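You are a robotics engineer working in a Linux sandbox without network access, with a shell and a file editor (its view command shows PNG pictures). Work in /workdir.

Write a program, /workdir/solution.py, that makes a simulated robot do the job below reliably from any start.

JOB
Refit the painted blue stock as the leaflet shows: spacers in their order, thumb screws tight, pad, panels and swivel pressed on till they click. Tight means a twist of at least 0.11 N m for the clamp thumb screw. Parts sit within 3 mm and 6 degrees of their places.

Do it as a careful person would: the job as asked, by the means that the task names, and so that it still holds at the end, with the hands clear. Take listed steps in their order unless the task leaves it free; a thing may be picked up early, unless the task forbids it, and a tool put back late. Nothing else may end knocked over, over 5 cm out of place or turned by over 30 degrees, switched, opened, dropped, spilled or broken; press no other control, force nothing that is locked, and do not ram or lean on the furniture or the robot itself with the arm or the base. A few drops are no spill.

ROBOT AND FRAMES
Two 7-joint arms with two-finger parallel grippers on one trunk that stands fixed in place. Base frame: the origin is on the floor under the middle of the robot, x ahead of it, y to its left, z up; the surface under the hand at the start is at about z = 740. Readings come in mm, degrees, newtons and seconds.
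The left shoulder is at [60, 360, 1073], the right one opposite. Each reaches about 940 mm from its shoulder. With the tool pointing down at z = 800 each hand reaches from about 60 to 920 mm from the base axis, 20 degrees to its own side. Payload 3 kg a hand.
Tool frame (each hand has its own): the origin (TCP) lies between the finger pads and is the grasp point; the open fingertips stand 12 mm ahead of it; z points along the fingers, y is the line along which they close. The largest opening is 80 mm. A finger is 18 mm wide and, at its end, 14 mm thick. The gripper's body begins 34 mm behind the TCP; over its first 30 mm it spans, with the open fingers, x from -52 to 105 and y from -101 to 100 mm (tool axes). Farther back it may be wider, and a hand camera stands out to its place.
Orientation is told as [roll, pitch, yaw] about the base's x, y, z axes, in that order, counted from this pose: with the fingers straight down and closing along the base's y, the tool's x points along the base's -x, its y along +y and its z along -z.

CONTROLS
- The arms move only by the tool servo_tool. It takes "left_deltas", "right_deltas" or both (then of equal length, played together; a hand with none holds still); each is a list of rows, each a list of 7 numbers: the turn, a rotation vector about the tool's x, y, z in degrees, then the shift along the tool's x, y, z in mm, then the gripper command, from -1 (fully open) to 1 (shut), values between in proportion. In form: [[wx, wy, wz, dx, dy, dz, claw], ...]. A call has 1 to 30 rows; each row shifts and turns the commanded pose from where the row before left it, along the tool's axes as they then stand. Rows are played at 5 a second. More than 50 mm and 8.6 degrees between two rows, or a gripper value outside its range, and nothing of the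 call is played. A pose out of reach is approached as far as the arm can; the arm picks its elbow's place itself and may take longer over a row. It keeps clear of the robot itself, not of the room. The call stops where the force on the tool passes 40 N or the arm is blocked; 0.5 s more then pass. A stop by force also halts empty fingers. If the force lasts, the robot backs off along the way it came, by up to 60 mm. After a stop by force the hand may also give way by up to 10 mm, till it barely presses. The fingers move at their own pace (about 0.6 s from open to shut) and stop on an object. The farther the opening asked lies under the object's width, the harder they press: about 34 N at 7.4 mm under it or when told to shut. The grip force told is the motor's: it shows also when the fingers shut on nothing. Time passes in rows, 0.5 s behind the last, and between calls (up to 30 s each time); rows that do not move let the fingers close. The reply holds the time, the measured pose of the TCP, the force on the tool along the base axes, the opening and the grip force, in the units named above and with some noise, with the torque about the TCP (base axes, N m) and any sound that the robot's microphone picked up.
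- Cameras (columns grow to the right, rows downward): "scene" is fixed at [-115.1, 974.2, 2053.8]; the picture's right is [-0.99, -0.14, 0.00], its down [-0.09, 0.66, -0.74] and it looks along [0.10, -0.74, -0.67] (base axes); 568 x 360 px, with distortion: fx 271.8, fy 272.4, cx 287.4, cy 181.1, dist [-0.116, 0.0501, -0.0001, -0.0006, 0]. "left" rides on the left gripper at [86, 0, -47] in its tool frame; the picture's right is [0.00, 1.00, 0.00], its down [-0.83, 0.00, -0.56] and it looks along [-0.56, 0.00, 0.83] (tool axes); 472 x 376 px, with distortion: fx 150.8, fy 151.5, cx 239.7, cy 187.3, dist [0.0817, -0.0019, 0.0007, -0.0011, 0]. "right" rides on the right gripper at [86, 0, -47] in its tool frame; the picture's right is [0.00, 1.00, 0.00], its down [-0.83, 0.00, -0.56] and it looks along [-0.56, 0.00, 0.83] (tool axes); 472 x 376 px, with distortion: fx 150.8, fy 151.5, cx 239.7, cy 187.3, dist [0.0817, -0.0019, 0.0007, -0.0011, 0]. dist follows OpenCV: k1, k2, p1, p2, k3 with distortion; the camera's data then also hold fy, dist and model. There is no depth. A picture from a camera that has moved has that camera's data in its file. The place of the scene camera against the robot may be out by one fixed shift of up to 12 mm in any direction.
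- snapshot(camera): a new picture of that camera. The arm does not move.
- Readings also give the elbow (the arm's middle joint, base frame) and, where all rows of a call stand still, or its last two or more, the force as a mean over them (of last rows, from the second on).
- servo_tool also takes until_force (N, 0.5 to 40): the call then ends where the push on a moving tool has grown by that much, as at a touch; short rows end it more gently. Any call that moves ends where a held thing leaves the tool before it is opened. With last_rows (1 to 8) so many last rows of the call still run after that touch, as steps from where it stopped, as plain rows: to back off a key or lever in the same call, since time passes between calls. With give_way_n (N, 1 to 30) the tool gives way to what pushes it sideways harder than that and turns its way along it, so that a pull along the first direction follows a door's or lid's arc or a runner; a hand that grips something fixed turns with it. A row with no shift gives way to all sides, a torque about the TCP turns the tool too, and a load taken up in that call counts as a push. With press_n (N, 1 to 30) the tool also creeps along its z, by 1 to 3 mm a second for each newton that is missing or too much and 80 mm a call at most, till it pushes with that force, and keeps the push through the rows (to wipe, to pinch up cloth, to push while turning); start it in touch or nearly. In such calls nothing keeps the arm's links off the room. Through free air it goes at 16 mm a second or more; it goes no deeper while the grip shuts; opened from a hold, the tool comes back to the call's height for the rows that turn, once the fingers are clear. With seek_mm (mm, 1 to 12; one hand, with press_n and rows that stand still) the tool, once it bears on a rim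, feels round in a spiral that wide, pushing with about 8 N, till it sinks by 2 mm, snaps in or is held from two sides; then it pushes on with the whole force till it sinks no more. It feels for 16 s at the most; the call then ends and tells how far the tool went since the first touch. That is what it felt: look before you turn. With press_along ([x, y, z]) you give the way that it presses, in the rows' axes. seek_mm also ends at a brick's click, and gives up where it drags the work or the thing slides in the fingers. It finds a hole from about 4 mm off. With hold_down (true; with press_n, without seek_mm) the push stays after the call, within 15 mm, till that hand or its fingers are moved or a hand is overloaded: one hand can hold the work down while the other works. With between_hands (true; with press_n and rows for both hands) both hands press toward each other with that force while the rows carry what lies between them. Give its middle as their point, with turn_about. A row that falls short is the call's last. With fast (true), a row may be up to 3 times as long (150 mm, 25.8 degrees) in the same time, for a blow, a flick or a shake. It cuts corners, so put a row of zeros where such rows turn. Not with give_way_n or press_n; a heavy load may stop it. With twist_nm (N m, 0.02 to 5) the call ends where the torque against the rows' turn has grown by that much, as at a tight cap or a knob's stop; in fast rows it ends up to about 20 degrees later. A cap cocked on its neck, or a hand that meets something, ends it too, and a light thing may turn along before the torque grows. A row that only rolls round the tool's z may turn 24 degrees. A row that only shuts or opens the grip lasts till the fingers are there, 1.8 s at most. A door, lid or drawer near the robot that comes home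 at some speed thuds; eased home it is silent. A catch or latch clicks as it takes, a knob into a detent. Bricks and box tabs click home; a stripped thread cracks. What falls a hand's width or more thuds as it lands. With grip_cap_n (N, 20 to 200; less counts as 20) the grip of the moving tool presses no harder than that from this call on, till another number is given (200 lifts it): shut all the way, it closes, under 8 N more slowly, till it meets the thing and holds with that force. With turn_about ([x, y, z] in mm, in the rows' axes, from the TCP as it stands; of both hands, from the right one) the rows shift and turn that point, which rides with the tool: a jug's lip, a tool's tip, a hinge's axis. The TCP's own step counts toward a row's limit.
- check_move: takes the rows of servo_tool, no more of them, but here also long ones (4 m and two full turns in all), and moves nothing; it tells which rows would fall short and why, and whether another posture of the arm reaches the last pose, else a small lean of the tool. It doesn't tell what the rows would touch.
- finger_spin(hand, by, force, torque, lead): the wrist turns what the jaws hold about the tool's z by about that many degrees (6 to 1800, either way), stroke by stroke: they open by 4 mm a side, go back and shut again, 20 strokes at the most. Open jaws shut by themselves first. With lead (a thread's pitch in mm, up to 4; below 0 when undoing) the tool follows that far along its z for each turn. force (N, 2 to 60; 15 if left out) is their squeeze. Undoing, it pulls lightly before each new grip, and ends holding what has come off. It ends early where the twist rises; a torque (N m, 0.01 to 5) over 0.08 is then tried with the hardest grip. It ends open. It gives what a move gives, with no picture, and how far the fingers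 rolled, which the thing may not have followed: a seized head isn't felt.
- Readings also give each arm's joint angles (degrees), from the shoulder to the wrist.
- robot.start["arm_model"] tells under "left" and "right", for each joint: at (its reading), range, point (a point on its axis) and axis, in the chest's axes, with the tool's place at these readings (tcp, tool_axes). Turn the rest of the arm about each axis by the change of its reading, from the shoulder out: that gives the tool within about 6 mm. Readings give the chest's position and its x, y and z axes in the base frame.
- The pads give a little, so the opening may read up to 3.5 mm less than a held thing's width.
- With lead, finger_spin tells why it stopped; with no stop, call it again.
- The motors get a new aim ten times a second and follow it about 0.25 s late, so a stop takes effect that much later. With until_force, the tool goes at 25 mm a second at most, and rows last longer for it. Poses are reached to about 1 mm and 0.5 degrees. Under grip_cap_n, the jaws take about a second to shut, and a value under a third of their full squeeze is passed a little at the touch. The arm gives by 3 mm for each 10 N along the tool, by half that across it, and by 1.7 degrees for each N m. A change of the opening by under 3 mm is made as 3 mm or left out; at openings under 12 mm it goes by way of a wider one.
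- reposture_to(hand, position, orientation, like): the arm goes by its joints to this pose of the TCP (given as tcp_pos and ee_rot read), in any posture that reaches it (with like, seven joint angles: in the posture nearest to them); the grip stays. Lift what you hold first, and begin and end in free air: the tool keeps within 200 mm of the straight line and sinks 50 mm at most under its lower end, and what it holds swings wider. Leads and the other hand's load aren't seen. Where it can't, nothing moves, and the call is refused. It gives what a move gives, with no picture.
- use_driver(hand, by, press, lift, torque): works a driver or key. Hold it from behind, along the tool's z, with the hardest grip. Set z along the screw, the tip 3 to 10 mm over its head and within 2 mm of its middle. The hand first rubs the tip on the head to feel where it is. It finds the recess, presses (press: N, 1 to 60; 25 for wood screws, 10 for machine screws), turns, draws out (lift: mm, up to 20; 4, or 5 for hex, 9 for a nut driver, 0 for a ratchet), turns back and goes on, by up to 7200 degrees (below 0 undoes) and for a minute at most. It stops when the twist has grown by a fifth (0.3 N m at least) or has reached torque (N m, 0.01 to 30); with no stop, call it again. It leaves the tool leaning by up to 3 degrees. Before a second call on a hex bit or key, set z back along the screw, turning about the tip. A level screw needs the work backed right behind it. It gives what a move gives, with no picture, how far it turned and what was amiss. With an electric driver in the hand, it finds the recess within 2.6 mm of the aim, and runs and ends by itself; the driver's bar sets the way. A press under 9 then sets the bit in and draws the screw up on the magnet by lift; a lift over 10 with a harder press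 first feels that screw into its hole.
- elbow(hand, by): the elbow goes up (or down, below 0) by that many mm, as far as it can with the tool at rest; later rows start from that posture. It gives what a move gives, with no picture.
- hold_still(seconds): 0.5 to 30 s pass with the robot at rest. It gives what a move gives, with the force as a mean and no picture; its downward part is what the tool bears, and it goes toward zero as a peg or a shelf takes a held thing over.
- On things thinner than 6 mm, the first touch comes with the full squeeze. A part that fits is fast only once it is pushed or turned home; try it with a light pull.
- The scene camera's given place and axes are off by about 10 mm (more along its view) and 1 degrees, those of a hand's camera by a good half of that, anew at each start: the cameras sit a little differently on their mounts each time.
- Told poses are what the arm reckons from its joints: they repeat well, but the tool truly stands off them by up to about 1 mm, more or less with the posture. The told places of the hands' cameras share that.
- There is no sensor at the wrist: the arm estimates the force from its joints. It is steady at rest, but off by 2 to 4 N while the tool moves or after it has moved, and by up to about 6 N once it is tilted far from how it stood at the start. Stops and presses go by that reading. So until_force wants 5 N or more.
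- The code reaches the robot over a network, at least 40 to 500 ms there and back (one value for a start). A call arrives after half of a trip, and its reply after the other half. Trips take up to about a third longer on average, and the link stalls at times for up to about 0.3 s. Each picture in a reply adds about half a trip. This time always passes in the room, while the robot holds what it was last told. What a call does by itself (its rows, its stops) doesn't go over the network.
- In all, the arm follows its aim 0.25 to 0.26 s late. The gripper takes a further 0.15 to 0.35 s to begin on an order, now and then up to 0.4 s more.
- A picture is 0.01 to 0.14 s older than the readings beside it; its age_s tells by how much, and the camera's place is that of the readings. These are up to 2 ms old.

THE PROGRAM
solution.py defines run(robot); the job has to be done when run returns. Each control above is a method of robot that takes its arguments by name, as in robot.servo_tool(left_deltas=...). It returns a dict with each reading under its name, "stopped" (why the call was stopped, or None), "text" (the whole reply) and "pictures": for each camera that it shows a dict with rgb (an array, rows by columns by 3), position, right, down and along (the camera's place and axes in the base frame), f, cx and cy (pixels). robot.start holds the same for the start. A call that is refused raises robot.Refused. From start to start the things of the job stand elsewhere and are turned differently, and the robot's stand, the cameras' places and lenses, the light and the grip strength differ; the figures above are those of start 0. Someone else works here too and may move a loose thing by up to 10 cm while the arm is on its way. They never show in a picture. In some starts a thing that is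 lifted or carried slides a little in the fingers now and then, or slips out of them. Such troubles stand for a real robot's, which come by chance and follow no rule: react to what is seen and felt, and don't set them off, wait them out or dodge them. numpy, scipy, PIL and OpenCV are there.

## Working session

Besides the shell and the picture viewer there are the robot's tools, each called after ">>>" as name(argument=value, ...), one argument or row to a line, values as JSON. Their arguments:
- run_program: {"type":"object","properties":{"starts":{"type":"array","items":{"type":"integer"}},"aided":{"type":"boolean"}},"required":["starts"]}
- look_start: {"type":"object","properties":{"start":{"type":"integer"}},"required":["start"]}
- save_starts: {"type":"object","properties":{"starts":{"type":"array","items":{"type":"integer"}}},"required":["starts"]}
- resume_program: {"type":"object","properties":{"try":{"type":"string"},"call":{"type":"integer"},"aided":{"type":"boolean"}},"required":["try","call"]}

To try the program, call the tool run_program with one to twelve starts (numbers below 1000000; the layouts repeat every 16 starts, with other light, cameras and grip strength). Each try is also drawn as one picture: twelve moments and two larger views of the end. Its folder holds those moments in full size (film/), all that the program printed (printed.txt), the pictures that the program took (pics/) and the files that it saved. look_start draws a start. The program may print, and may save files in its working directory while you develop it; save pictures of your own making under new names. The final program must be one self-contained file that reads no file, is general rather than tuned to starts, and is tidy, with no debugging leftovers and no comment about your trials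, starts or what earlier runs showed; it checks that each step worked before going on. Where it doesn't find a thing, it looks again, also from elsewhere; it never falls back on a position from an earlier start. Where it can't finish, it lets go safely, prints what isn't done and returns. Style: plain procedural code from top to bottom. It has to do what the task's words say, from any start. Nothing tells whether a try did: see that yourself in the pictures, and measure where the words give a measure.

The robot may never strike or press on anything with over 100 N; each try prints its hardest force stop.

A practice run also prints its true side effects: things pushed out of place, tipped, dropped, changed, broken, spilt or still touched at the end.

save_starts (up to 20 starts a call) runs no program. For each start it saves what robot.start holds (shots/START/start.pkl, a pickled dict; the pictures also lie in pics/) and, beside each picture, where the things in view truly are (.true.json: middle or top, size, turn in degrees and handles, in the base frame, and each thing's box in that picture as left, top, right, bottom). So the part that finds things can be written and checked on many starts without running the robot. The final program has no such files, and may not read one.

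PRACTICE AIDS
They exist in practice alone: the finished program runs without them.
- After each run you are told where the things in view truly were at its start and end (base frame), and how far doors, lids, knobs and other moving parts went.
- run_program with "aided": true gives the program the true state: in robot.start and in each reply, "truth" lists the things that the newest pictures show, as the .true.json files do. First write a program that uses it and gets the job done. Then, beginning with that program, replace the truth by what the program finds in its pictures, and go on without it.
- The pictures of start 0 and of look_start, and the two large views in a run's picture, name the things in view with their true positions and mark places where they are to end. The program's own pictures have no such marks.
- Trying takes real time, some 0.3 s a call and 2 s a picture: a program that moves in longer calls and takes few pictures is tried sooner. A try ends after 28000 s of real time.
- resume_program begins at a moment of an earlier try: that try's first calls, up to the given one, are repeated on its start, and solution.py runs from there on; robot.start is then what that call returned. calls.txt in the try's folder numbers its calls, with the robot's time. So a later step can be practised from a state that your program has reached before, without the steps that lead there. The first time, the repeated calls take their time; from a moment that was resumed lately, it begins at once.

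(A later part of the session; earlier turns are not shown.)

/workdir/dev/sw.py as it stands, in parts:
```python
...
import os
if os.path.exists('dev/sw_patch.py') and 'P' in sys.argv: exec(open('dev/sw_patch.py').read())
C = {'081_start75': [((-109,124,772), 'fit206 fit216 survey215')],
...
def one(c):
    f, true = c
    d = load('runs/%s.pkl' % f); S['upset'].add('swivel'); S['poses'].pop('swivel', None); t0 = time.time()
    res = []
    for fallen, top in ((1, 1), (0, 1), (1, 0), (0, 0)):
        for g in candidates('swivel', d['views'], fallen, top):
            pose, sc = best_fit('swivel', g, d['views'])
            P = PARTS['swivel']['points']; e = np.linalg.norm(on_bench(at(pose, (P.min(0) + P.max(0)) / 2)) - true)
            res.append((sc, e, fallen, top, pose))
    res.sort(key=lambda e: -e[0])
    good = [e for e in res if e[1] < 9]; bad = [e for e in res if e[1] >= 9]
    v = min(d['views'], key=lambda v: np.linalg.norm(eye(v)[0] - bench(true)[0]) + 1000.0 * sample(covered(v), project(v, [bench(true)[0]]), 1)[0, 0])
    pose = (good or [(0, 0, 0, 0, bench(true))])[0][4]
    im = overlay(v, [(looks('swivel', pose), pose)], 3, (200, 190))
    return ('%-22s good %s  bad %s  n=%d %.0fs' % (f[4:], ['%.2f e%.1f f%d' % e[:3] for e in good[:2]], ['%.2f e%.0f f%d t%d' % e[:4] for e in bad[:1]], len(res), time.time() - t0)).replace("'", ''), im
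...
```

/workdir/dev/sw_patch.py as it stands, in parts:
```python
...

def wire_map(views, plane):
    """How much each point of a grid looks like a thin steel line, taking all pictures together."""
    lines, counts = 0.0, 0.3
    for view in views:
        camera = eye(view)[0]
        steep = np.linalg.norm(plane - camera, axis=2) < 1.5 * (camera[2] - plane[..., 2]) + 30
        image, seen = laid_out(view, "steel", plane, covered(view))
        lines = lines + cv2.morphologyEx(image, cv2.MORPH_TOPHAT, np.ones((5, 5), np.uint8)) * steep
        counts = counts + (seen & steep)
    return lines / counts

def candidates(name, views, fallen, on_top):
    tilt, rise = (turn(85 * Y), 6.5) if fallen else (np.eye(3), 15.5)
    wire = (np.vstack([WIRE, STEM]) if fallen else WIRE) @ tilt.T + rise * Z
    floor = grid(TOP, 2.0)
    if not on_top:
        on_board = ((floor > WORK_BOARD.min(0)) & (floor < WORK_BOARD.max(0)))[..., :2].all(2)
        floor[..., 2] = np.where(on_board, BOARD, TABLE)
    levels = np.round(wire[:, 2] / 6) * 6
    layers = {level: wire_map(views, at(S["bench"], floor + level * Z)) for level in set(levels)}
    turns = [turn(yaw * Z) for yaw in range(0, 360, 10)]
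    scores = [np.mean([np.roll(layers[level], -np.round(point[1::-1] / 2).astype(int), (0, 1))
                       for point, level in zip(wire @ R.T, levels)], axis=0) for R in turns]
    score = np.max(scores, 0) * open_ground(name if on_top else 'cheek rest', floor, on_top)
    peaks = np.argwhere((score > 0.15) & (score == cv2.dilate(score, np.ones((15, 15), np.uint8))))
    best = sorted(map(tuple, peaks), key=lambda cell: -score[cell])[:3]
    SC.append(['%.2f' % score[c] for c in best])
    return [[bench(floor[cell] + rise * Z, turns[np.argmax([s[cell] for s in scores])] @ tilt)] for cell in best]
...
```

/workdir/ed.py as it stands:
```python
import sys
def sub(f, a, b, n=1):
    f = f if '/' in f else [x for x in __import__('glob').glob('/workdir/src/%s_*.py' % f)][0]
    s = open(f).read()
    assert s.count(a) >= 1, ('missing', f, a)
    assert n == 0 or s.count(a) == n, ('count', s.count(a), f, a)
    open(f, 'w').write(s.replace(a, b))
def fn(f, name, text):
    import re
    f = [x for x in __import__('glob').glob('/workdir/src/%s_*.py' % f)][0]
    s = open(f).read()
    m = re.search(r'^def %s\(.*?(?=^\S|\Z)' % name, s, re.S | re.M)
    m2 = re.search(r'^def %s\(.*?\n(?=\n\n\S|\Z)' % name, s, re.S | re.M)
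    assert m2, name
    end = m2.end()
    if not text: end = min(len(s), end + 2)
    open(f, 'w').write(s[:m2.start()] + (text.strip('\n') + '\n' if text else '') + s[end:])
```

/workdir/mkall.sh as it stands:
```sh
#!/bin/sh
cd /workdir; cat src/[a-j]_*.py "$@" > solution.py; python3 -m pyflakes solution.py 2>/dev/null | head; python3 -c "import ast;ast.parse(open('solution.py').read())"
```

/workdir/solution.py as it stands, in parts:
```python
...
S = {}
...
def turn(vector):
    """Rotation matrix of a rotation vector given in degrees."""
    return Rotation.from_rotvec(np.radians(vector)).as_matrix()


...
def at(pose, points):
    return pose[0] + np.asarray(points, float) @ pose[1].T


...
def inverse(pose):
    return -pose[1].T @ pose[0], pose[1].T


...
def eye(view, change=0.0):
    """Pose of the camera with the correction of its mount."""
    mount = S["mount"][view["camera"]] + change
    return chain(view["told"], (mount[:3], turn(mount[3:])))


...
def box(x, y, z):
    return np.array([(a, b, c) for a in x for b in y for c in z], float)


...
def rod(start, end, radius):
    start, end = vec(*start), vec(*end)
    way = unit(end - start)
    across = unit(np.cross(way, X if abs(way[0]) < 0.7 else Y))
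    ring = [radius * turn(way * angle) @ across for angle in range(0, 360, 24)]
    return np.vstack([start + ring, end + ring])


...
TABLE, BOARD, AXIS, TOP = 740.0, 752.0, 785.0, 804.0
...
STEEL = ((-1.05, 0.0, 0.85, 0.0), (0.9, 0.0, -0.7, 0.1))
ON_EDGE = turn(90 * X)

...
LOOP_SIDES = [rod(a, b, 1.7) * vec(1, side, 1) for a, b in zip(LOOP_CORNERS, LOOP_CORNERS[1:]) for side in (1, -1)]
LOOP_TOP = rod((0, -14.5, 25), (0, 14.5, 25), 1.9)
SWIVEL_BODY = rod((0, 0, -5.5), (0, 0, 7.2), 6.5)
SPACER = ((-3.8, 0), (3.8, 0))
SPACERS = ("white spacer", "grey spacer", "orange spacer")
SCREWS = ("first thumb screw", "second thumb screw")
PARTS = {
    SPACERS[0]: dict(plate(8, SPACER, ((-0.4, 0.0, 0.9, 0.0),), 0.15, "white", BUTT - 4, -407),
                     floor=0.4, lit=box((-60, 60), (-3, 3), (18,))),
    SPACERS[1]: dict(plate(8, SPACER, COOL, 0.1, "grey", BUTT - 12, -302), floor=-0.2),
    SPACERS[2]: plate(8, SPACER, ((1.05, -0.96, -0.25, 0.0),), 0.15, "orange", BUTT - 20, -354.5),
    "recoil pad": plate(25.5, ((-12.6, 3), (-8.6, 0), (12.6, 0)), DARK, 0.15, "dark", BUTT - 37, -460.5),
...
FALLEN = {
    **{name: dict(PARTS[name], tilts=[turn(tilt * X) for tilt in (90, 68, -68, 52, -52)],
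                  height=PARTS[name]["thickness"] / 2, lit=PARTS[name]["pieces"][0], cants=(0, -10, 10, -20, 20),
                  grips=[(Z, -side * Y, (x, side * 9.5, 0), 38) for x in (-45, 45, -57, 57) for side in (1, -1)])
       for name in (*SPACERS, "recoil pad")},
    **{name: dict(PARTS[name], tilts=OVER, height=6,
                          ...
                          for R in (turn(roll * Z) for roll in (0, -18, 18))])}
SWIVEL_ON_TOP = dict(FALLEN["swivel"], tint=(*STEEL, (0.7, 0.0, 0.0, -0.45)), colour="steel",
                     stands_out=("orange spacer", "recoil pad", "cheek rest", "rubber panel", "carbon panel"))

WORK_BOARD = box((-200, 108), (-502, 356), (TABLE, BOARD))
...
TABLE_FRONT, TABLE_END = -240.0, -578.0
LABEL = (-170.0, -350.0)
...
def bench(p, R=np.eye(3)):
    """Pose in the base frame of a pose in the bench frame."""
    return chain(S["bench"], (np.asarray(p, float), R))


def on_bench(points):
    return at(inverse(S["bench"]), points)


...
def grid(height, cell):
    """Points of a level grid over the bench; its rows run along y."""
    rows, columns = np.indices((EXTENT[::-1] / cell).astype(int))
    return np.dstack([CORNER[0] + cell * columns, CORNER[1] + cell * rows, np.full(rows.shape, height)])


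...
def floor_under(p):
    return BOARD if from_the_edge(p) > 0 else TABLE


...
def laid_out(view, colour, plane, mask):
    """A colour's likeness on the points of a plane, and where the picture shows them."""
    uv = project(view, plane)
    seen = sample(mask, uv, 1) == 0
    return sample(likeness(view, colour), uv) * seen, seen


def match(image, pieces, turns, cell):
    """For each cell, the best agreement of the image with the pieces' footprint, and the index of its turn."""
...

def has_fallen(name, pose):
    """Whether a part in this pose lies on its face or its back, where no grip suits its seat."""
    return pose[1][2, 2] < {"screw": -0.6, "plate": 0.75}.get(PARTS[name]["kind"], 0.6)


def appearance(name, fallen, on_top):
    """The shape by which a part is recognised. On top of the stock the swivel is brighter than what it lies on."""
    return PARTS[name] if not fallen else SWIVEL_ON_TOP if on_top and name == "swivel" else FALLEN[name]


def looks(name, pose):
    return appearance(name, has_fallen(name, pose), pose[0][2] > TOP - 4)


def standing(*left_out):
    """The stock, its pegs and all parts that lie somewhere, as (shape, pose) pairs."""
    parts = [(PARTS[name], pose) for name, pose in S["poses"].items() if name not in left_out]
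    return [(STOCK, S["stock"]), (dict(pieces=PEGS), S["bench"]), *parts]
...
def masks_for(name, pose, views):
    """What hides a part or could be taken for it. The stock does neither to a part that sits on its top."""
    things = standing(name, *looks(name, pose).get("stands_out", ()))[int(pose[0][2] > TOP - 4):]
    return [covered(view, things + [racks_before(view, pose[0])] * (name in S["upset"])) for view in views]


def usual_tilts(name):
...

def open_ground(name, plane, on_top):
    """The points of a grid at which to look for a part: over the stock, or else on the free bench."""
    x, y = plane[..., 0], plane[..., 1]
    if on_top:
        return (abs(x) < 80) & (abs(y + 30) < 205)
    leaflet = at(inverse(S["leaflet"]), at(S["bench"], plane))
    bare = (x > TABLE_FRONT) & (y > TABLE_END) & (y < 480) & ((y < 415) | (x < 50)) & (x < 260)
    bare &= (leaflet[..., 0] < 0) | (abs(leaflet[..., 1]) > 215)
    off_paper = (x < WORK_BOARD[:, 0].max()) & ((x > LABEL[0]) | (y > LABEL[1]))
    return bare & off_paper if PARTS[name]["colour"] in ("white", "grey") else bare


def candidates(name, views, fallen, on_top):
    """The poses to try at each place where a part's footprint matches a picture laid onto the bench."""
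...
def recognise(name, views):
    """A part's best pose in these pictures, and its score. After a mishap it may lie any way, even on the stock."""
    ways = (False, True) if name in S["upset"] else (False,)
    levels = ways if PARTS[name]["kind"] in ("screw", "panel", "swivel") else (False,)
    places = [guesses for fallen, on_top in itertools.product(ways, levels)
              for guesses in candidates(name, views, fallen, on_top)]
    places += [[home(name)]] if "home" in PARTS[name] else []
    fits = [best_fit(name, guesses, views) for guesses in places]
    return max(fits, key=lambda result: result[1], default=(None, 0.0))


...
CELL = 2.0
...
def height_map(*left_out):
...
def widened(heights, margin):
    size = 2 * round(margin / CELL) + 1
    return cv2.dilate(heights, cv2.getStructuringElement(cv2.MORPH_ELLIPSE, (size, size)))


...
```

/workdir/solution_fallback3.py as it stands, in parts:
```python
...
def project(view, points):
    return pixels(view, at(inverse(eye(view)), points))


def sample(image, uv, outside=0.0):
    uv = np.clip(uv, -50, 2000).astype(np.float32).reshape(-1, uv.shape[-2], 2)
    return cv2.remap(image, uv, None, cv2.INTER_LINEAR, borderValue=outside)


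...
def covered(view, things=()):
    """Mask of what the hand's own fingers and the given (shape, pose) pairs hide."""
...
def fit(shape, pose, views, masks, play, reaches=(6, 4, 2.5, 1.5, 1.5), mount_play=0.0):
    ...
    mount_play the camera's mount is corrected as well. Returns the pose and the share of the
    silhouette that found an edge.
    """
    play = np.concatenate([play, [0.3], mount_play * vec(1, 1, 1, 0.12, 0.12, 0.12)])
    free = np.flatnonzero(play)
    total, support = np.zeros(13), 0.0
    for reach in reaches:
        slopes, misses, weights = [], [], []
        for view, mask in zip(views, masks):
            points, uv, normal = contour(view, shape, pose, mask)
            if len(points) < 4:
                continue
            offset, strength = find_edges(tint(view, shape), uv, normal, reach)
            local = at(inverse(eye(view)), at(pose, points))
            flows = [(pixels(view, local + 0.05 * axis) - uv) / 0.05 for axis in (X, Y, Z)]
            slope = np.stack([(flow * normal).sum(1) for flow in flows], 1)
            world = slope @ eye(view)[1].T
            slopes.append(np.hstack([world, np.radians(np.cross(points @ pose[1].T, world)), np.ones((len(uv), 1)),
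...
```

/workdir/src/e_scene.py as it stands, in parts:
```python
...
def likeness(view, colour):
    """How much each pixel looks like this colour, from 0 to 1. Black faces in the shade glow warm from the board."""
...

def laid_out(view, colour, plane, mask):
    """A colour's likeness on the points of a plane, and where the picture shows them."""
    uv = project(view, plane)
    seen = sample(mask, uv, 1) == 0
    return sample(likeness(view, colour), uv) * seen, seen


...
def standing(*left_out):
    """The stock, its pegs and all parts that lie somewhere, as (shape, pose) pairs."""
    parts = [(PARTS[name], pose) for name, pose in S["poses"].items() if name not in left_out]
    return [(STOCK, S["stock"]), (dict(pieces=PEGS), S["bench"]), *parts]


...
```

View /workdir/v/a.png

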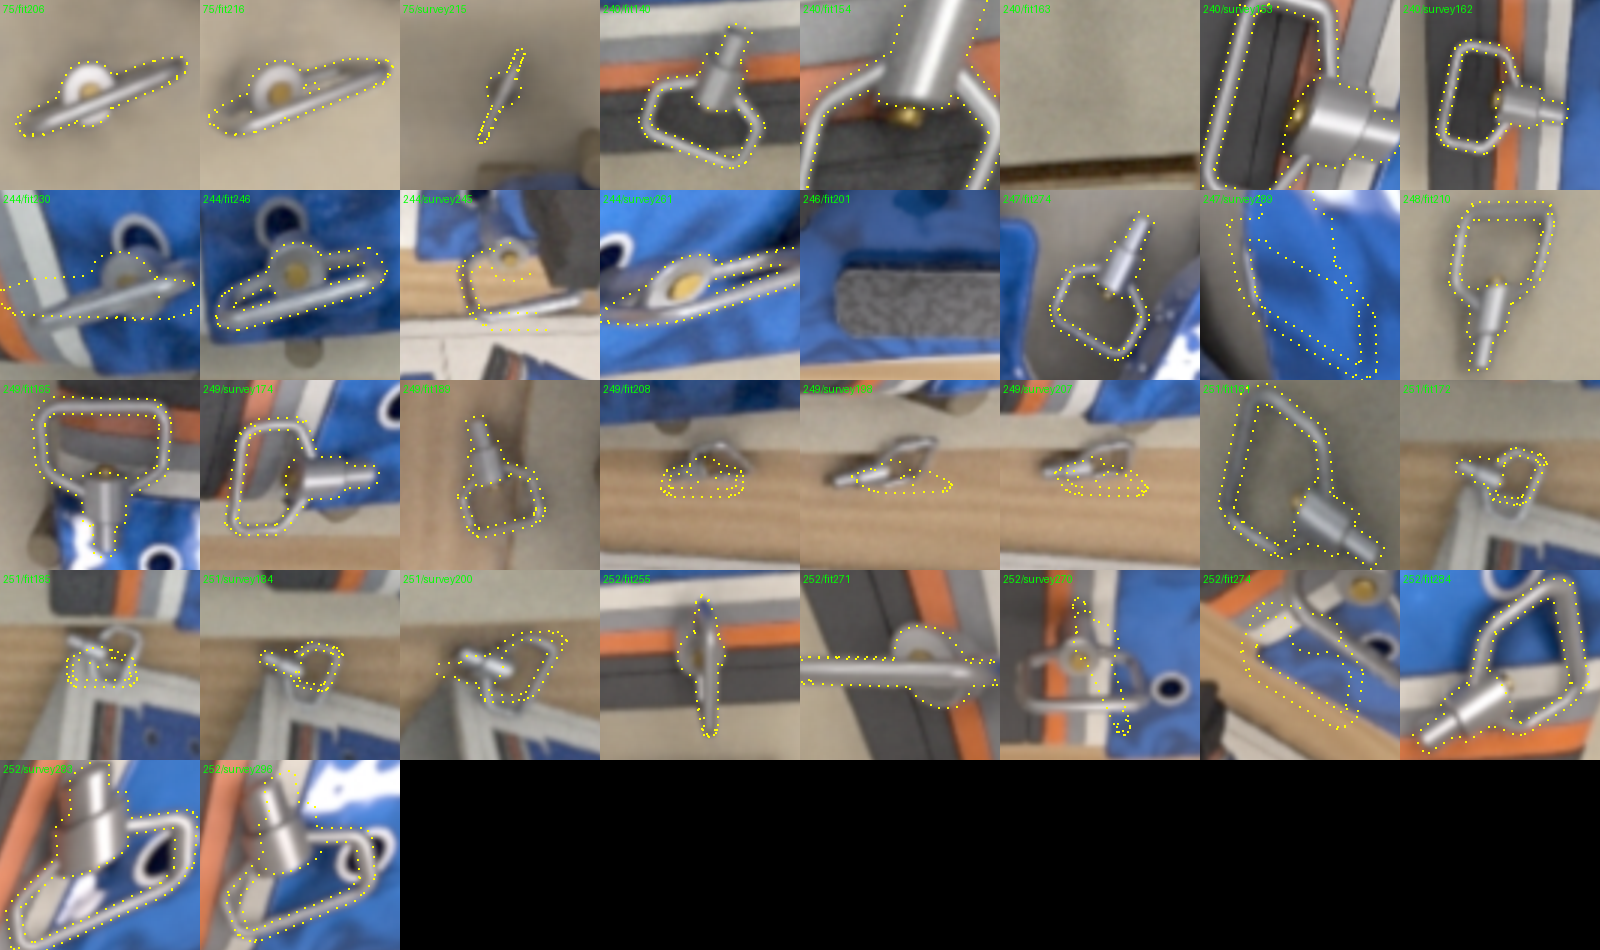

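```bash
cd /workdir && python3 - <<'E'
s = open('dev/sw_patch.py').read()
s = s.replace("def wire_map(views, plane):", "def wire_map(views, masks, plane):").replace("    for view in views:\n        camera", "    for view, mask in zip(views, masks):\n        camera").replace("plane, covered(view))", "plane, mask)")
s = s.replace("    layers = {level: wire_map(views, at", "    masks = [covered(view, () if on_top else standing('swivel')) for view in views]\n    layers = {level: wire_map(views, masks, at")
s = s.replace("        lines = lines + cv2.morphologyEx(image, cv2.MORPH_TOPHAT, np.ones((5, 5), np.uint8)) * steep", "        lines = lines + cv2.morphologyEx(sample(likeness(view, 'steel'), project(view, plane)), cv2.MORPH_TOPHAT, np.ones((5, 5), np.uint8)) * steep * seen")
open('dev/sw_patch.py', 'w').write(s)
E
export OMP_NUM_THREADS=1 OPENBLAS_NUM_THREADS=1; time python3 dev/sw.py P
```

```text
start75/fit206         good [0.46 e1.6 f0]  bad [0.06 e92 f0 t1]  n=12 6s
start75/fit216         good [0.48 e1.8 f0]  bad [0.06 e71 f1 t1]  n=12 6s
start75/survey215      good [0.32 e2.2 f0]  bad [0.09 e329 f0 t1]  n=11 8s
start240/fit140        good [0.46 e2.2 f1]  bad [0.23 e20 f1 t1]  n=11 5s
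start240/fit154        good [0.43 e2.2 f1]  bad [0.19 e19 f1 t1]  n=9 6s
start240/fit163        good []  bad [0.05 e603 f1 t0]  n=4 6s
start240/survey153     good [0.36 e2.9 f1]  bad [0.41 e295 f0 t0]  n=9 9s
start240/survey162     good [0.31 e2.5 f1]  bad [0.24 e292 f0 t0]  n=12 9s
start244/fit230        good []  bad [0.13 e76 f0 t1]  n=12 6s
start244/fit246        good [0.24 e1.2 f0]  bad [0.08 e132 f0 t1]  n=11 6s
start244/survey245     good []  bad [0.15 e363 f0 t0]  n=12 9s
start244/survey261     good [0.39 e2.0 f0]  bad [0.46 e375 f0 t0]  n=12 8s
start246/fit201        good []  bad [0.09 e116 f0 t1]  n=11 6s
start247/fit274        good [0.37 e1.7 f1]  bad [0.56 e182 f0 t0]  n=12 7s
start247/survey289     good [0.30 e3.5 f1]  bad [0.45 e516 f0 t0]  n=12 9s
start248/fit210        good [0.56 e3.3 f1]  bad [0.15 e344 f0 t0]  n=12 6s
start249/fit165        good [0.34 e1.5 f1]  bad [0.17 e21 f1 t1]  n=10 6s
start249/survey174     good [0.39 e0.6 f1]  bad [0.32 e61 f1 t0]  n=12 9s
start249/fit189        good [0.35 e1.8 f1]  bad [0.12 e19 f1 t0]  n=12 7s
start249/fit208        good []  bad [0.70 e206 f0 t0]  n=12 6s
start249/survey198     good [0.10 e3.9 f1]  bad [0.16 e146 f0 t0]  n=12 9s
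start249/survey207     good []  bad [0.25 e416 f0 t0]  n=12 9s
start251/fit161        good [0.40 e0.5 f1]  bad [0.13 e20 f1 t0]  n=11 7s
start251/fit172        good [0.22 e3.4 f1]  bad [0.56 e225 f0 t0]  n=12 6s
start251/fit185        good [0.15 e3.6 f1, 0.05 e5.7 f1]  bad [0.43 e261 f0 t0]  n=12 6s
start251/survey184     good [0.12 e3.5 f1]  bad [0.15 e156 f0 t1]  n=12 9s
start251/survey200     good [0.07 e5.7 f1]  bad [0.12 e639 f0 t0]  n=12 9s
start252/fit255        good [0.25 e2.2 f0]  bad [0.12 e134 f0 t1]  n=12 6s
start252/fit271        good [0.31 e2.0 f0]  bad [0.68 e130 f1 t0]  n=12 6s
start252/survey270     good [0.03 e7.2 f0]  bad [0.66 e123 f1 t0]  n=12 9s
start252/fit274        good []  bad [0.09 e188 f0 t0]  n=12 7s
start252/fit284        good [0.31 e1.0 f1]  bad [0.16 e94 f0 t1]  n=12 6s
start252/survey283     good [0.28 e3.2 f1]  bad [0.28 e326 f0 t0]  n=12 9s
start252/survey296     good [0.18 e5.5 f1]  bad [0.29 e322 f0 t0]  n=10 9s
real	2m6.852s
user	3m23.891s
sys	0m42.266s
```

```bash
cd /workdir && sed -i 's/    pose = (good or \[(0, 0, 0, 0, bench(true))\])\[0\]\[4\]/    pose = (good or [(0, 0, 0, 0, bench(true))])[0][4]\n    if os.environ.get("BAD"):\n        pose = bad[0][4]; v = min(d["views"], key=lambda v: np.linalg.norm(eye(v)[0] - pose[0]) + 1000.0 * sample(covered(v), project(v, [pose[0]]), 1)[0, 0]); print(f, on_bench(pose[0]))/' dev/sw.py && export OMP_NUM_THREADS=1 OPENBLAS_NUM_THREADS=1; BAD=1 python3 dev/sw.py P survey153 244/survey261 247/fit274 247/survey289 249/survey174 fit208 fit172 251/fit185 fit271 survey270 survey283 survey296 | grep -v good
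```

```text
093_start240/survey153 [-185.7  -431.39  771.06]
094_start247/survey289 [-187.64 -428.55  771.93]
094_start249/fit208 [-73.7  -59.07 767.44]
094_start251/fit172 [ -77.71 -114.52  768.05]
094_start252/fit271 [-55.31 -88.06 758.37]
094_start252/survey283 [-181.32 -417.59  767.36]
094_start244/survey261 [-181.58 -445.    768.02]
094_start247/fit274 [ -72.79 -112.34  768.25]
094_start249/survey174 [  72.34 -149.43  759.54]
094_start251/fit185 [-72.77 -32.71 767.92]
094_start252/survey270 [ 39.56 -88.71 758.62]
094_start252/survey296 [-183.03 -410.76  768.93]
```

View /workdir/v/a.png

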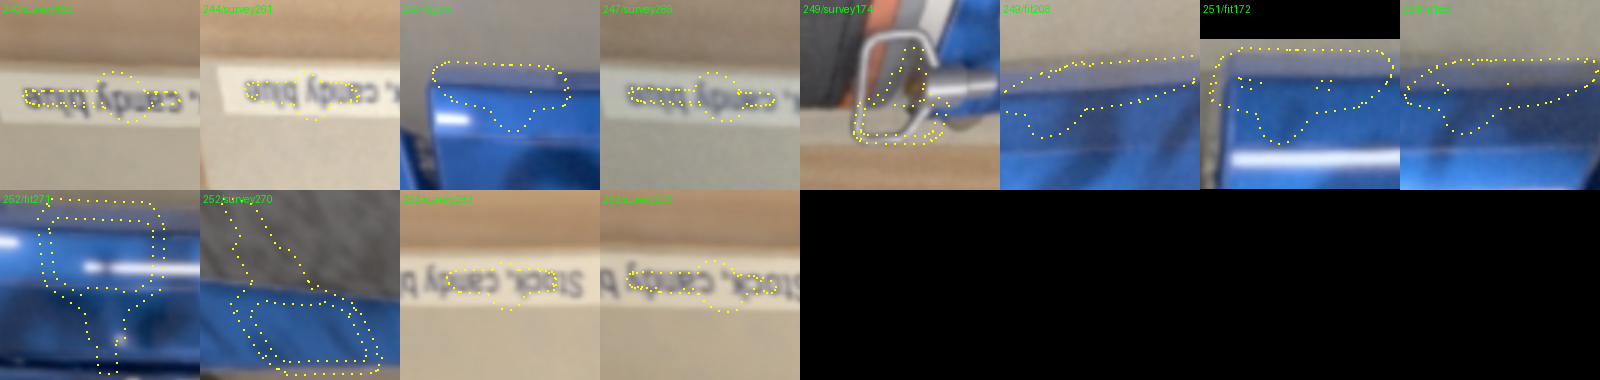

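```bash
cd /workdir && sed -n '1,/^def margin_maps/p' src/f_plan.py; sed -n '/^def margin_maps/,/^def /p' src/f_plan.py | head -12; grep -n '"lit"\|lit=' src/*
```

```text
# ---------------------------------------------------------------- keeping clear

CELL = 2.0
LOOSE_TOP = 791.0
WRIST_RANGE = (-195.0, 100.0)
ELBOW_UP = [-20.0, -17.0, 0.0, 149.0, 0.0, 48.0, -20.0]
REACH, STEEPEST, UPPER_ARM, FOREARM = 808.0, 54.0, 326.6, 392.8
MEETING = vec(500, 0, 960)
BUTT_ZONE = box((-200, 125), (-268, -160), (BOARD,))
COMB_ZONE = box((-240, -40), (-150, 0), (BOARD,))


def enter(heights, piece):
    """Raises a height map to the top of a convex piece given in the bench frame."""
    hull = cv2.convexHull(((piece[:, :2] - CORNER) / CELL).astype(np.float32))
    layer = cv2.fillConvexPoly(np.zeros_like(heights), np.round(hull * 8).astype(np.int32), piece[:, 2].max(), shift=3)
    np.maximum(heights, layer, out=heights)


def height_map(*left_out):
    heights = np.full((EXTENT[::-1] / CELL).astype(int), TABLE, np.float32)
    fixed = [(dict(pieces=[WORK_BOARD, *FIXTURES, *NEIGHBOUR]), S["bench"]), (dict(pieces=LEAFLET), S["leaflet"])]
    for shape, pose in fixed + standing(*left_out):
        for piece in shape["pieces"]:
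            enter(heights, on_bench(at(pose, piece)))
    return heights


def widened(heights, margin):
    size = 2 * round(margin / CELL) + 1
    return cv2.dilate(heights, cv2.getStructuringElement(cv2.MORPH_ELLIPSE, (size, size)))


def margin_maps(*left_out):
def margin_maps(*left_out):
    """Height maps from roomy to tight, each with the cost of needing it."""
    heights = height_map(*left_out)
    return [(widened(heights, 8), 0.0), (widened(heights, 4), 3.0), (widened(heights, 2), 7.0), (heights, 14.0)]


def under(heights, pose, points):
src/d_shapes.py:89:                     floor=0.4, lit=box((-60, 60), (-3, 3), (18,))),
src/d_shapes.py:114:        lit=LOOP_TOP, kind="swivel", colour="grey",
src/d_shapes.py:123:                  height=PARTS[name]["thickness"] / 2, lit=PARTS[name]["pieces"][0], cants=(0, -10, 10, -20, 20),
src/d_shapes.py:129:                       unlit=[rod((46, y, 0), (63.3, y, 0), 3.9) for y in (-39, 39)],
src/d_shapes.py:136:    "swivel": dict(PARTS["swivel"], play="rolling", height=7, lit=SWIVEL_BODY,
src/e_scene.py:219:                              ([shape.get("lit", shape["pieces"][0])], shape["pieces"], shape.get("unlit", [])))
```

```bash
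cd /workdir && rm -rf src_c17a && cp -r src src_c17a && cat > /tmp/e1.py <<'E'
exec(open('ed.py').read())
sub('d', "floor=0.4, lit=box((-60, 60), (-3, 3), (18,))),", "floor=0.4, lit=[box((-60, 60), (-3, 3), (18,))]),")
sub('d', "lit=LOOP_TOP, kind", "lit=[LOOP_TOP], kind")
sub('d', """height=PARTS[name]["thickness"] / 2, lit=PARTS[name]["pieces"][0], cants""", """height=PARTS[name]["thickness"] / 2, lit=PARTS[name]["pieces"], cants""")
sub('d', """    "swivel": dict(PARTS["swivel"], play="rolling", height=7, lit=SWIVEL_BODY,
                   tilts=[turn(yaw * Z) @ turn(85 * Y) for yaw in range(0, 360, 30)],
                   pieces=[SWIVEL_BODY, rod((0, 0, -15.5), (0, 0, -5.5), 3.4), LOOP_TOP, *LOOP_SIDES],
""", """    "swivel": dict(PARTS["swivel"], play="rolling", pieces=WHOLE_SWIVEL, lit=WHOLE_SWIVEL,
""")
sub('d', """SWIVEL_ON_TOP = dict(FALLEN["swivel"], tint=(*STEEL, (0.7, 0.0, 0.0, -0.45)), colour="steel",
                     stands_out=("orange spacer", "recoil pad", "cheek rest", "rubber panel", "carbon panel"))
""", "")
sub('d', """SWIVEL_BODY = rod((0, 0, -5.5), (0, 0, 7.2), 6.5)
""", """LOOP_LINE = np.array([(0, side * y, z) for side in (1, -1) for y, z in
                      ((9.8, 5), (13.5, 7), (17.3, 9), (17.3, 13), (17.3, 17), (17.3, 21.5), (14, 25), (10, 25), (6, 25),
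                       (2, 25))])
WHOLE_SWIVEL = [rod((0, 0, -5.5), (0, 0, 7.2), 6.5), rod((0, 0, -15.5), (0, 0, -5.5), 3.4), LOOP_TOP, *LOOP_SIDES]
""")
sub('d', """ON_EDGE = turn(90 * X)""", """BRIGHT_STEEL = (*STEEL, (0.7, 0.0, 0.0, -0.45))
ON_EDGE = turn(90 * X)""")
fn('e', 'appearance', '')
fn('e', 'looks', '''def looks(name, pose):
    """The shape by which a part is recognised. On top of the stock the swivel is brighter than what is under it."""
    shape = FALLEN[name] if has_fallen(name, pose) else PARTS[name]
    if name == "swivel" and on_top(pose):
        return dict(shape, tint=BRIGHT_STEEL, colour="steel", lit=shape["pieces"])
    return shape
''')
sub('e', '''def has_fallen(name, pose):''', '''def on_top(pose):
    return pose[0][2] > TOP - 4


def has_fallen(name, pose):''')
sub('e', '''    things = standing(name, *looks(name, pose).get("stands_out", ()))[int(pose[0][2] > TOP - 4):]
''', '''    things = [] if name == "swivel" and on_top(pose) else standing(name)[int(on_top(pose)):]
''')
fn('e', 'open_ground', '''def open_ground(name, plane, aloft):
    """The points of a grid at which to look for a part: over the stock, or else on the free bench.

    Pale parts are not looked for where paper could be taken for them.
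    """
    x, y = plane[..., 0], plane[..., 1]
    if aloft:
        return (abs(x) < 80) & (abs(y + 30) < 205)
    leaflet = at(inverse(S["leaflet"]), at(S["bench"], plane))
    bare = (x > TABLE_FRONT) & (y > TABLE_END) & (y < 480) & ((y < 415) | (x < 50)) & (x < 260)
    bare &= (leaflet[..., 0] < 0) | (abs(leaflet[..., 1]) > 215)
    if PARTS[name]["colour"] in ("white", "grey"):
        bare &= ((x > LABEL[0]) | (y > LABEL[1])) & ((x < WORK_BOARD[:, 0].max()) | (name == "swivel"))
    return bare


def from_above(view, plane):
    """The points of a grid that a picture shows from steeply enough."""
    sight = on_bench(eye(view)[0]) - plane
    return np.linalg.norm(sight, axis=2) < 1.5 * sight[..., 2] + 30


def peaks_of(score, least):
    return (score > least) & (score == cv2.dilate(score, np.ones((11, 11), np.uint8)))
''')
fn('e', 'candidates', '''def candidates(name, views, fallen, aloft):
    """The poses to try at each place where a part's footprint matches a picture laid onto the bench."""
    if name == "swivel":
        return swivel_candidates(views, fallen, aloft)
    shape = FALLEN[name] if fallen else PARTS[name]
    tilts = shape["tilts"] if fallen else usual_tilts(name)
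    rise = shape["height"] if fallen else 19 if shape["kind"] in ("cheek", "plate") else 12
    footprint = shape["pieces"][0] @ tilts[0].T if fallen else shape["pieces"][0]
    turns = [turn(yaw * Z) for yaw in ((0,) if name in SCREWS else range(-84, 90, 12))]
    plane, found = grid(TOP + 10 if aloft else BOARD + min(rise + 4, 13), 3.0), []
    ground, things = open_ground(name, plane, aloft), standing(name)[aloft:]
    for view in views:
        camera = on_bench(eye(view)[0])
        image = laid_out(view, shape["colour"], at(S["bench"], plane), covered(view, things))[0]
        score, which = match(image * ground, [footprint], turns, 3.0)
        for cell in map(tuple, np.argwhere(peaks_of(score, 0.3) & from_above(view, plane))):
            ray = plane[cell] - camera
            height = (TOP if aloft else floor_under(at(S["bench"], plane[cell]))) + rise
            found.append((score[cell], bench(camera + ray * (height - camera[2]) / ray[2], turns[which[cell]])))
    poses = []
    for _, pose in sorted(found, key=lambda entry: -entry[0]):
        if all(np.linalg.norm(pose[0] - known[0]) > 18 for known in poses):
            poses.append(pose)
    lifts = [max(0, -(shape["points"] @ tilt[2]).min() - rise) * (shape["kind"] == "plate") for tilt in tilts]
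    return [[(p + lift * Z, R @ tilt) for tilt, lift in zip(tilts, lifts)] for p, R in poses[:4]]


def thin_steel(views, masks, plane):
    """How much each point of a grid looks like a thin line of steel, in all pictures together."""
    lines, counts = 0.0, 0.3
    for view, mask in zip(views, masks):
        uv = project(view, at(S["bench"], plane))
        seen = (sample(mask, uv, 1) == 0) & from_above(view, plane)
        lines += seen * cv2.morphologyEx(sample(likeness(view, "steel"), uv), cv2.MORPH_TOPHAT, np.ones((5, 5)))
        counts += seen
    return lines / counts


def swivel_candidates(views, fallen, aloft):
    """The poses, lying or standing, in which the swivel's loop follows thin lines of steel best."""
    tilt, rise = (turn(85 * Y), 6.5) if fallen else (np.eye(3), 15.5)
    heights, plane = height_map("swivel"), grid(TOP + rise, CELL)
    ground = open_ground("swivel", plane, aloft)
    if not aloft:
        plane[..., 2] = heights + rise
        ground &= widened(heights, 6) < AXIS
    masks = [covered(view, () if aloft else standing("swivel")) for view in views]
    levels = np.round(LOOP_LINE @ tilt[2] / 6) * 6
    layers = {level: thin_steel(views, masks, plane + level * Z) for level in set(levels)}
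    turns, scores = [turn(yaw * Z) @ tilt for yaw in range(0, 360, 10)], []
    for R in turns:
        steps = np.round(LOOP_LINE @ R[[1, 0]].T / CELL).astype(int)
        scores.append(sum(np.roll(layers[level], -step, (0, 1)) for step, level in zip(steps, levels)) / len(steps))
    score, which = np.max(scores, 0) * ground, np.argmax(scores, 0)
    cells = sorted(map(tuple, np.argwhere(peaks_of(score, 0.15))), key=lambda cell: -score[cell])
    return [[bench(plane[cell], turns[which[cell]])] for cell in cells[:5]]
''')
sub('e', '''([shape.get("lit", shape["pieces"][0])], shape''', '''(shape.get("lit", shape["pieces"][:1]), shape''')
sub('e', '''    places = [guesses for fallen, on_top in itertools.product(ways, levels)
              for guesses in candidates(name, views, fallen, on_top)]''', '''    places = [guesses for fallen, aloft in itertools.product(ways, levels)
              for guesses in candidates(name, views, fallen, aloft)]''')
E
python3 /tmp/e1.py && ./mkall.sh && grep -n "on_top" src/* | grep -v "^src/e_" ; awk 'length>120' solution.py; export OMP_NUM_THREADS=1 OPENBLAS_NUM_THREADS=1; time python3 dev/sw.py
```

```text
src/i_seat.py:225:def press_on_top(hand, name):
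src/j_run.py:48:    push = {"plate": push_plate, "cheek": push_cheek_rest}.get(PARTS[name]["kind"], press_on_top)
                      ((9.8, 5), (13.5, 7), (17.3, 9), (17.3, 13), (17.3, 17), (17.3, 21.5), (14, 25), (10, 25), (6, 25),
start75/fit206         good [0.46 e1.6 f0]  bad [0.13 e73 f0 t1]  n=20 5s
start75/fit216         good [0.48 e1.8 f0]  bad [0.06 e77 f1 t1]  n=20 5s
start75/survey215      good [0.32 e2.2 f0]  bad [0.14 e326 f0 t1]  n=20 6s
start240/fit140        good [0.46 e2.2 f1]  bad [0.66 e68 f1 t0]  n=20 4s
start240/fit154        good [0.43 e2.2 f1]  bad [0.29 e65 f0 t1]  n=15 4s
start240/fit163        good []  bad [0.05 e620 f1 t0]  n=10 4s
start240/survey153     good [0.33 e2.8 f1]  bad [0.18 e614 f0 t0]  n=18 6s
start240/survey162     good [0.31 e2.5 f1]  bad [0.21 e588 f0 t0]  n=20 6s
start244/fit230        good [0.24 e2.2 f0]  bad [0.15 e85 f0 t1]  n=18 5s
start244/fit246        good [0.24 e1.3 f0]  bad [0.10 e135 f0 t1]  n=20 5s
start244/survey245     good []  bad [0.17 e243 f0 t1]  n=20 6s
start244/survey261     good [0.36 e1.9 f0]  bad [0.26 e583 f0 t0]  n=20 6s
start246/fit201        good []  bad [0.12 e376 f0 t0]  n=20 5s
start247/fit274        good [0.37 e1.7 f1]  bad [0.20 e20 f1 t0]  n=20 5s
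start247/survey289     good [0.30 e3.7 f1]  bad [0.21 e252 f0 t1]  n=20 6s
start248/fit210        good [0.56 e3.1 f1]  bad [0.17 e14 f0 t0]  n=20 5s
start249/fit165        good [0.34 e1.5 f1]  bad [0.17 e21 f1 t1]  n=20 5s
start249/survey174     good [0.35 e0.6 f1, 0.12 e7.5 f1]  bad [0.48 e58 f1 t0]  n=20 6s
start249/fit189        good []  bad [0.12 e19 f1 t0]  n=20 6s
start249/fit208        good []  bad [0.16 e209 f0 t1]  n=20 5s
start249/survey198     good [0.10 e4.7 f1]  bad [0.32 e578 f0 t0]  n=20 7s
start249/survey207     good [0.18 e5.1 f1, 0.16 e6.4 f1]  bad [0.15 e140 f0 t0]  n=20 8s
start251/fit161        good [0.40 e0.5 f1]  bad [0.14 e20 f1 t0]  n=20 6s
start251/fit172        good [0.22 e3.4 f1]  bad [0.36 e263 f1 t0]  n=20 6s
start251/fit185        good [0.10 e7.6 f1, 0.05 e5.7 f1]  bad [0.30 e251 f0 t0]  n=20 5s
start251/survey184     good [0.12 e8.2 f1, 0.12 e4.4 f1]  bad [0.17 e22 f0 t0]  n=20 6s
start251/survey200     good [0.07 e5.7 f1]  bad [0.18 e146 f0 t0]  n=20 6s
start252/fit255        good [0.25 e2.3 f0]  bad [0.16 e202 f0 t0]  n=20 4s
start252/fit271        good [0.32 e2.0 f0]  bad [0.13 e161 f0 t1]  n=20 5s
start252/survey270     good [0.05 e7.3 f0]  bad [0.14 e221 f0 t0]  n=20 6s
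start252/fit274        good [0.07 e5.6 f1]  bad [0.09 e114 f0 t0]  n=15 5s
start252/fit284        good [0.31 e1.0 f1, 0.14 e4.9 f1]  bad [0.16 e94 f0 t1]  n=20 5s
start252/survey283     good [0.28 e3.0 f1]  bad [0.35 e588 f0 t0]  n=20 6s
start252/survey296     good [0.30 e2.0 f1]  bad [0.16 e183 f0 t0]  n=17 9s
real	1m35.875s
user	2m46.702s
sys	0m15.811s
```

```bash
cd /workdir && cat > /tmp/e2.py <<'E'
exec(open('ed.py').read())
sub('e', '''things = [] if name == "swivel" and on_top(pose) else''', '''things = [] if name == "swivel" else''')
sub('d', '''LOOP_LINE = np.array([(0, side * y, z) for side in (1, -1) for y, z in
                      ((9.8, 5), (13.5, 7), (17.3, 9), (17.3, 13), (17.3, 17), (17.3, 21.5), (14, 25), (10, 25), (6, 25),
                       (2, 25))])
''', '''LOOP_LINE = np.vstack([box((0,), (-10, 10), (5,)), box((0,), (-13.5, 13.5), (7,)),
                       box((0,), (-17.3, 17.3), (9, 13, 17, 21.5)), box((0,), range(-14, 15, 4), (25,))])
''')
E
python3 /tmp/e2.py; export OMP_NUM_THREADS=1 OPENBLAS_NUM_THREADS=1; BAD=1 python3 dev/sw.py > /tmp/o.txt; grep good /tmp/o.txt | cut -c1-90; grep -v good /tmp/o.txt | tr '\n' ' ' | sed 's/094_start//g; s/  */ /g' | cut -c1-1500
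```

```text
start75/fit206         good [0.46 e1.6 f0]  bad [0.30 e175 f0 t0]  n=20 5s
start75/fit216         good [0.48 e1.8 f0]  bad [0.06 e77 f1 t1]  n=20 6s
start75/survey215      good [0.32 e2.2 f0]  bad [0.14 e326 f0 t1]  n=20 6s
start240/fit140        good [0.46 e2.2 f1]  bad [0.23 e20 f1 t1]  n=20 4s
start240/fit154        good [0.43 e2.2 f1]  bad [0.19 e19 f1 t1]  n=15 4s
start240/fit163        good []  bad [0.05 e620 f1 t0]  n=10 4s
start240/survey153     good [0.33 e2.8 f1]  bad [0.18 e638 f0 t0]  n=18 7s
start240/survey162     good [0.31 e2.5 f1]  bad [0.20 e587 f0 t0]  n=20 6s
start244/fit230        good [0.24 e2.2 f0]  bad [0.40 e156 f1 t0]  n=18 6s
start244/fit246        good [0.24 e1.3 f0]  bad [0.10 e135 f0 t1]  n=20 6s
start244/survey245     good []  bad [0.17 e243 f0 t1]  n=20 6s
start244/survey261     good [0.36 e1.9 f0]  bad [0.26 e583 f0 t0]  n=20 7s
start246/fit201        good []  bad [0.12 e376 f0 t0]  n=20 7s
start247/fit274        good [0.21 e5.6 f1]  bad [0.10 e145 f0 t0]  n=20 5s
start247/survey289     good [0.05 e3.1 f1]  bad [0.21 e252 f0 t1]  n=20 6s
start248/fit210        good [0.56 e3.1 f1]  bad [0.16 e343 f0 t0]  n=20 5s
start249/fit165        good [0.34 e1.5 f1]  bad [0.17 e21 f1 t1]  n=20 7s
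start249/survey174     good [0.35 e0.6 f1]  bad [0.12 e23 f1 t1]  n=20 6s
start249/fit189        good []  bad [0.12 e19 f1 t0]  n=20 8s
start249/fit208        good []  bad [0.16 e209 f0 t1]  n=20 4s
start249/survey198     good []  bad [0.32 e578 f0 t0]  n=20 6s
start249/survey207     good [0.02 e8.5 f1, 0.00 e7.0 f1]  bad [0.15 e140 f0 t0]  n=20 10s
start251/fit161        good [0.40 e0.5 f1]  bad [0.14 e20 f1 t0]  n=20 6s
start251/fit172        good [0.22 e3.6 f1]  bad [0.31 e261 f1 t0]  n=20 6s
start251/fit185        good [0.11 e7.6 f1]  bad [0.15 e9 f1 t0]  n=20 6s
start251/survey184     good []  bad [0.17 e154 f0 t1]  n=20 7s
start251/survey200     good [0.06 e6.5 f1]  bad [0.18 e146 f0 t0]  n=20 7s
start252/fit255        good [0.26 e2.2 f0]  bad [0.16 e123 f0 t0]  n=20 5s
start252/fit271        good [0.31 e2.0 f0]  bad [0.12 e161 f0 t1]  n=20 6s
start252/survey270     good [0.05 e7.3 f0]  bad [0.14 e221 f0 t0]  n=20 7s
start252/fit274        good [0.07 e5.6 f1]  bad [0.11 e118 f0 t0]  n=16 6s
start252/fit284        good [0.31 e1.0 f1, 0.14 e4.9 f1]  bad [0.19 e129 f0 t0]  n=20 6s
start252/survey283     good [0.28 e3.0 f1, 0.08 e7.5 f1]  bad [0.33 e589 f0 t0]  n=20 8s
start252/survey296     good [0.30 e2.0 f1]  bad [0.16 e183 f0 t0]  n=17 7s
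081_start75/fit216 [-49.08 155.19 804.84] 093_start240/fit140 [ -24.94 -215.75 813.17] 093_start240/fit154 [ -24.07 -213.79 810.43] 093_start240/survey153 [ 26.27 446.43 772.85] 244/fit230 [-111.49 -111.6 758.51] 244/survey245 [ 53.53 100.72 819.02] 246/fit201 [ 171.21 -178.18 752.86] 248/fit210 [ 152.56 -165.17 752.69] 249/fit165 [ 53.21 -197.82 810.84] 249/fit189 [ 107.06 -107.65 754.43] 249/survey207 [ 174.51 -257.04 756.71] 251/fit185 [ 122.87 -197.24 751.48] 251/survey200 [ 255.67 -266.53 760.06] 252/fit271 [-48.99 -28.5 822.39] 252/fit274 [ -75.73 -138.73 762.87] 252/survey283 [ 30.55 417.24 768.35] 
```

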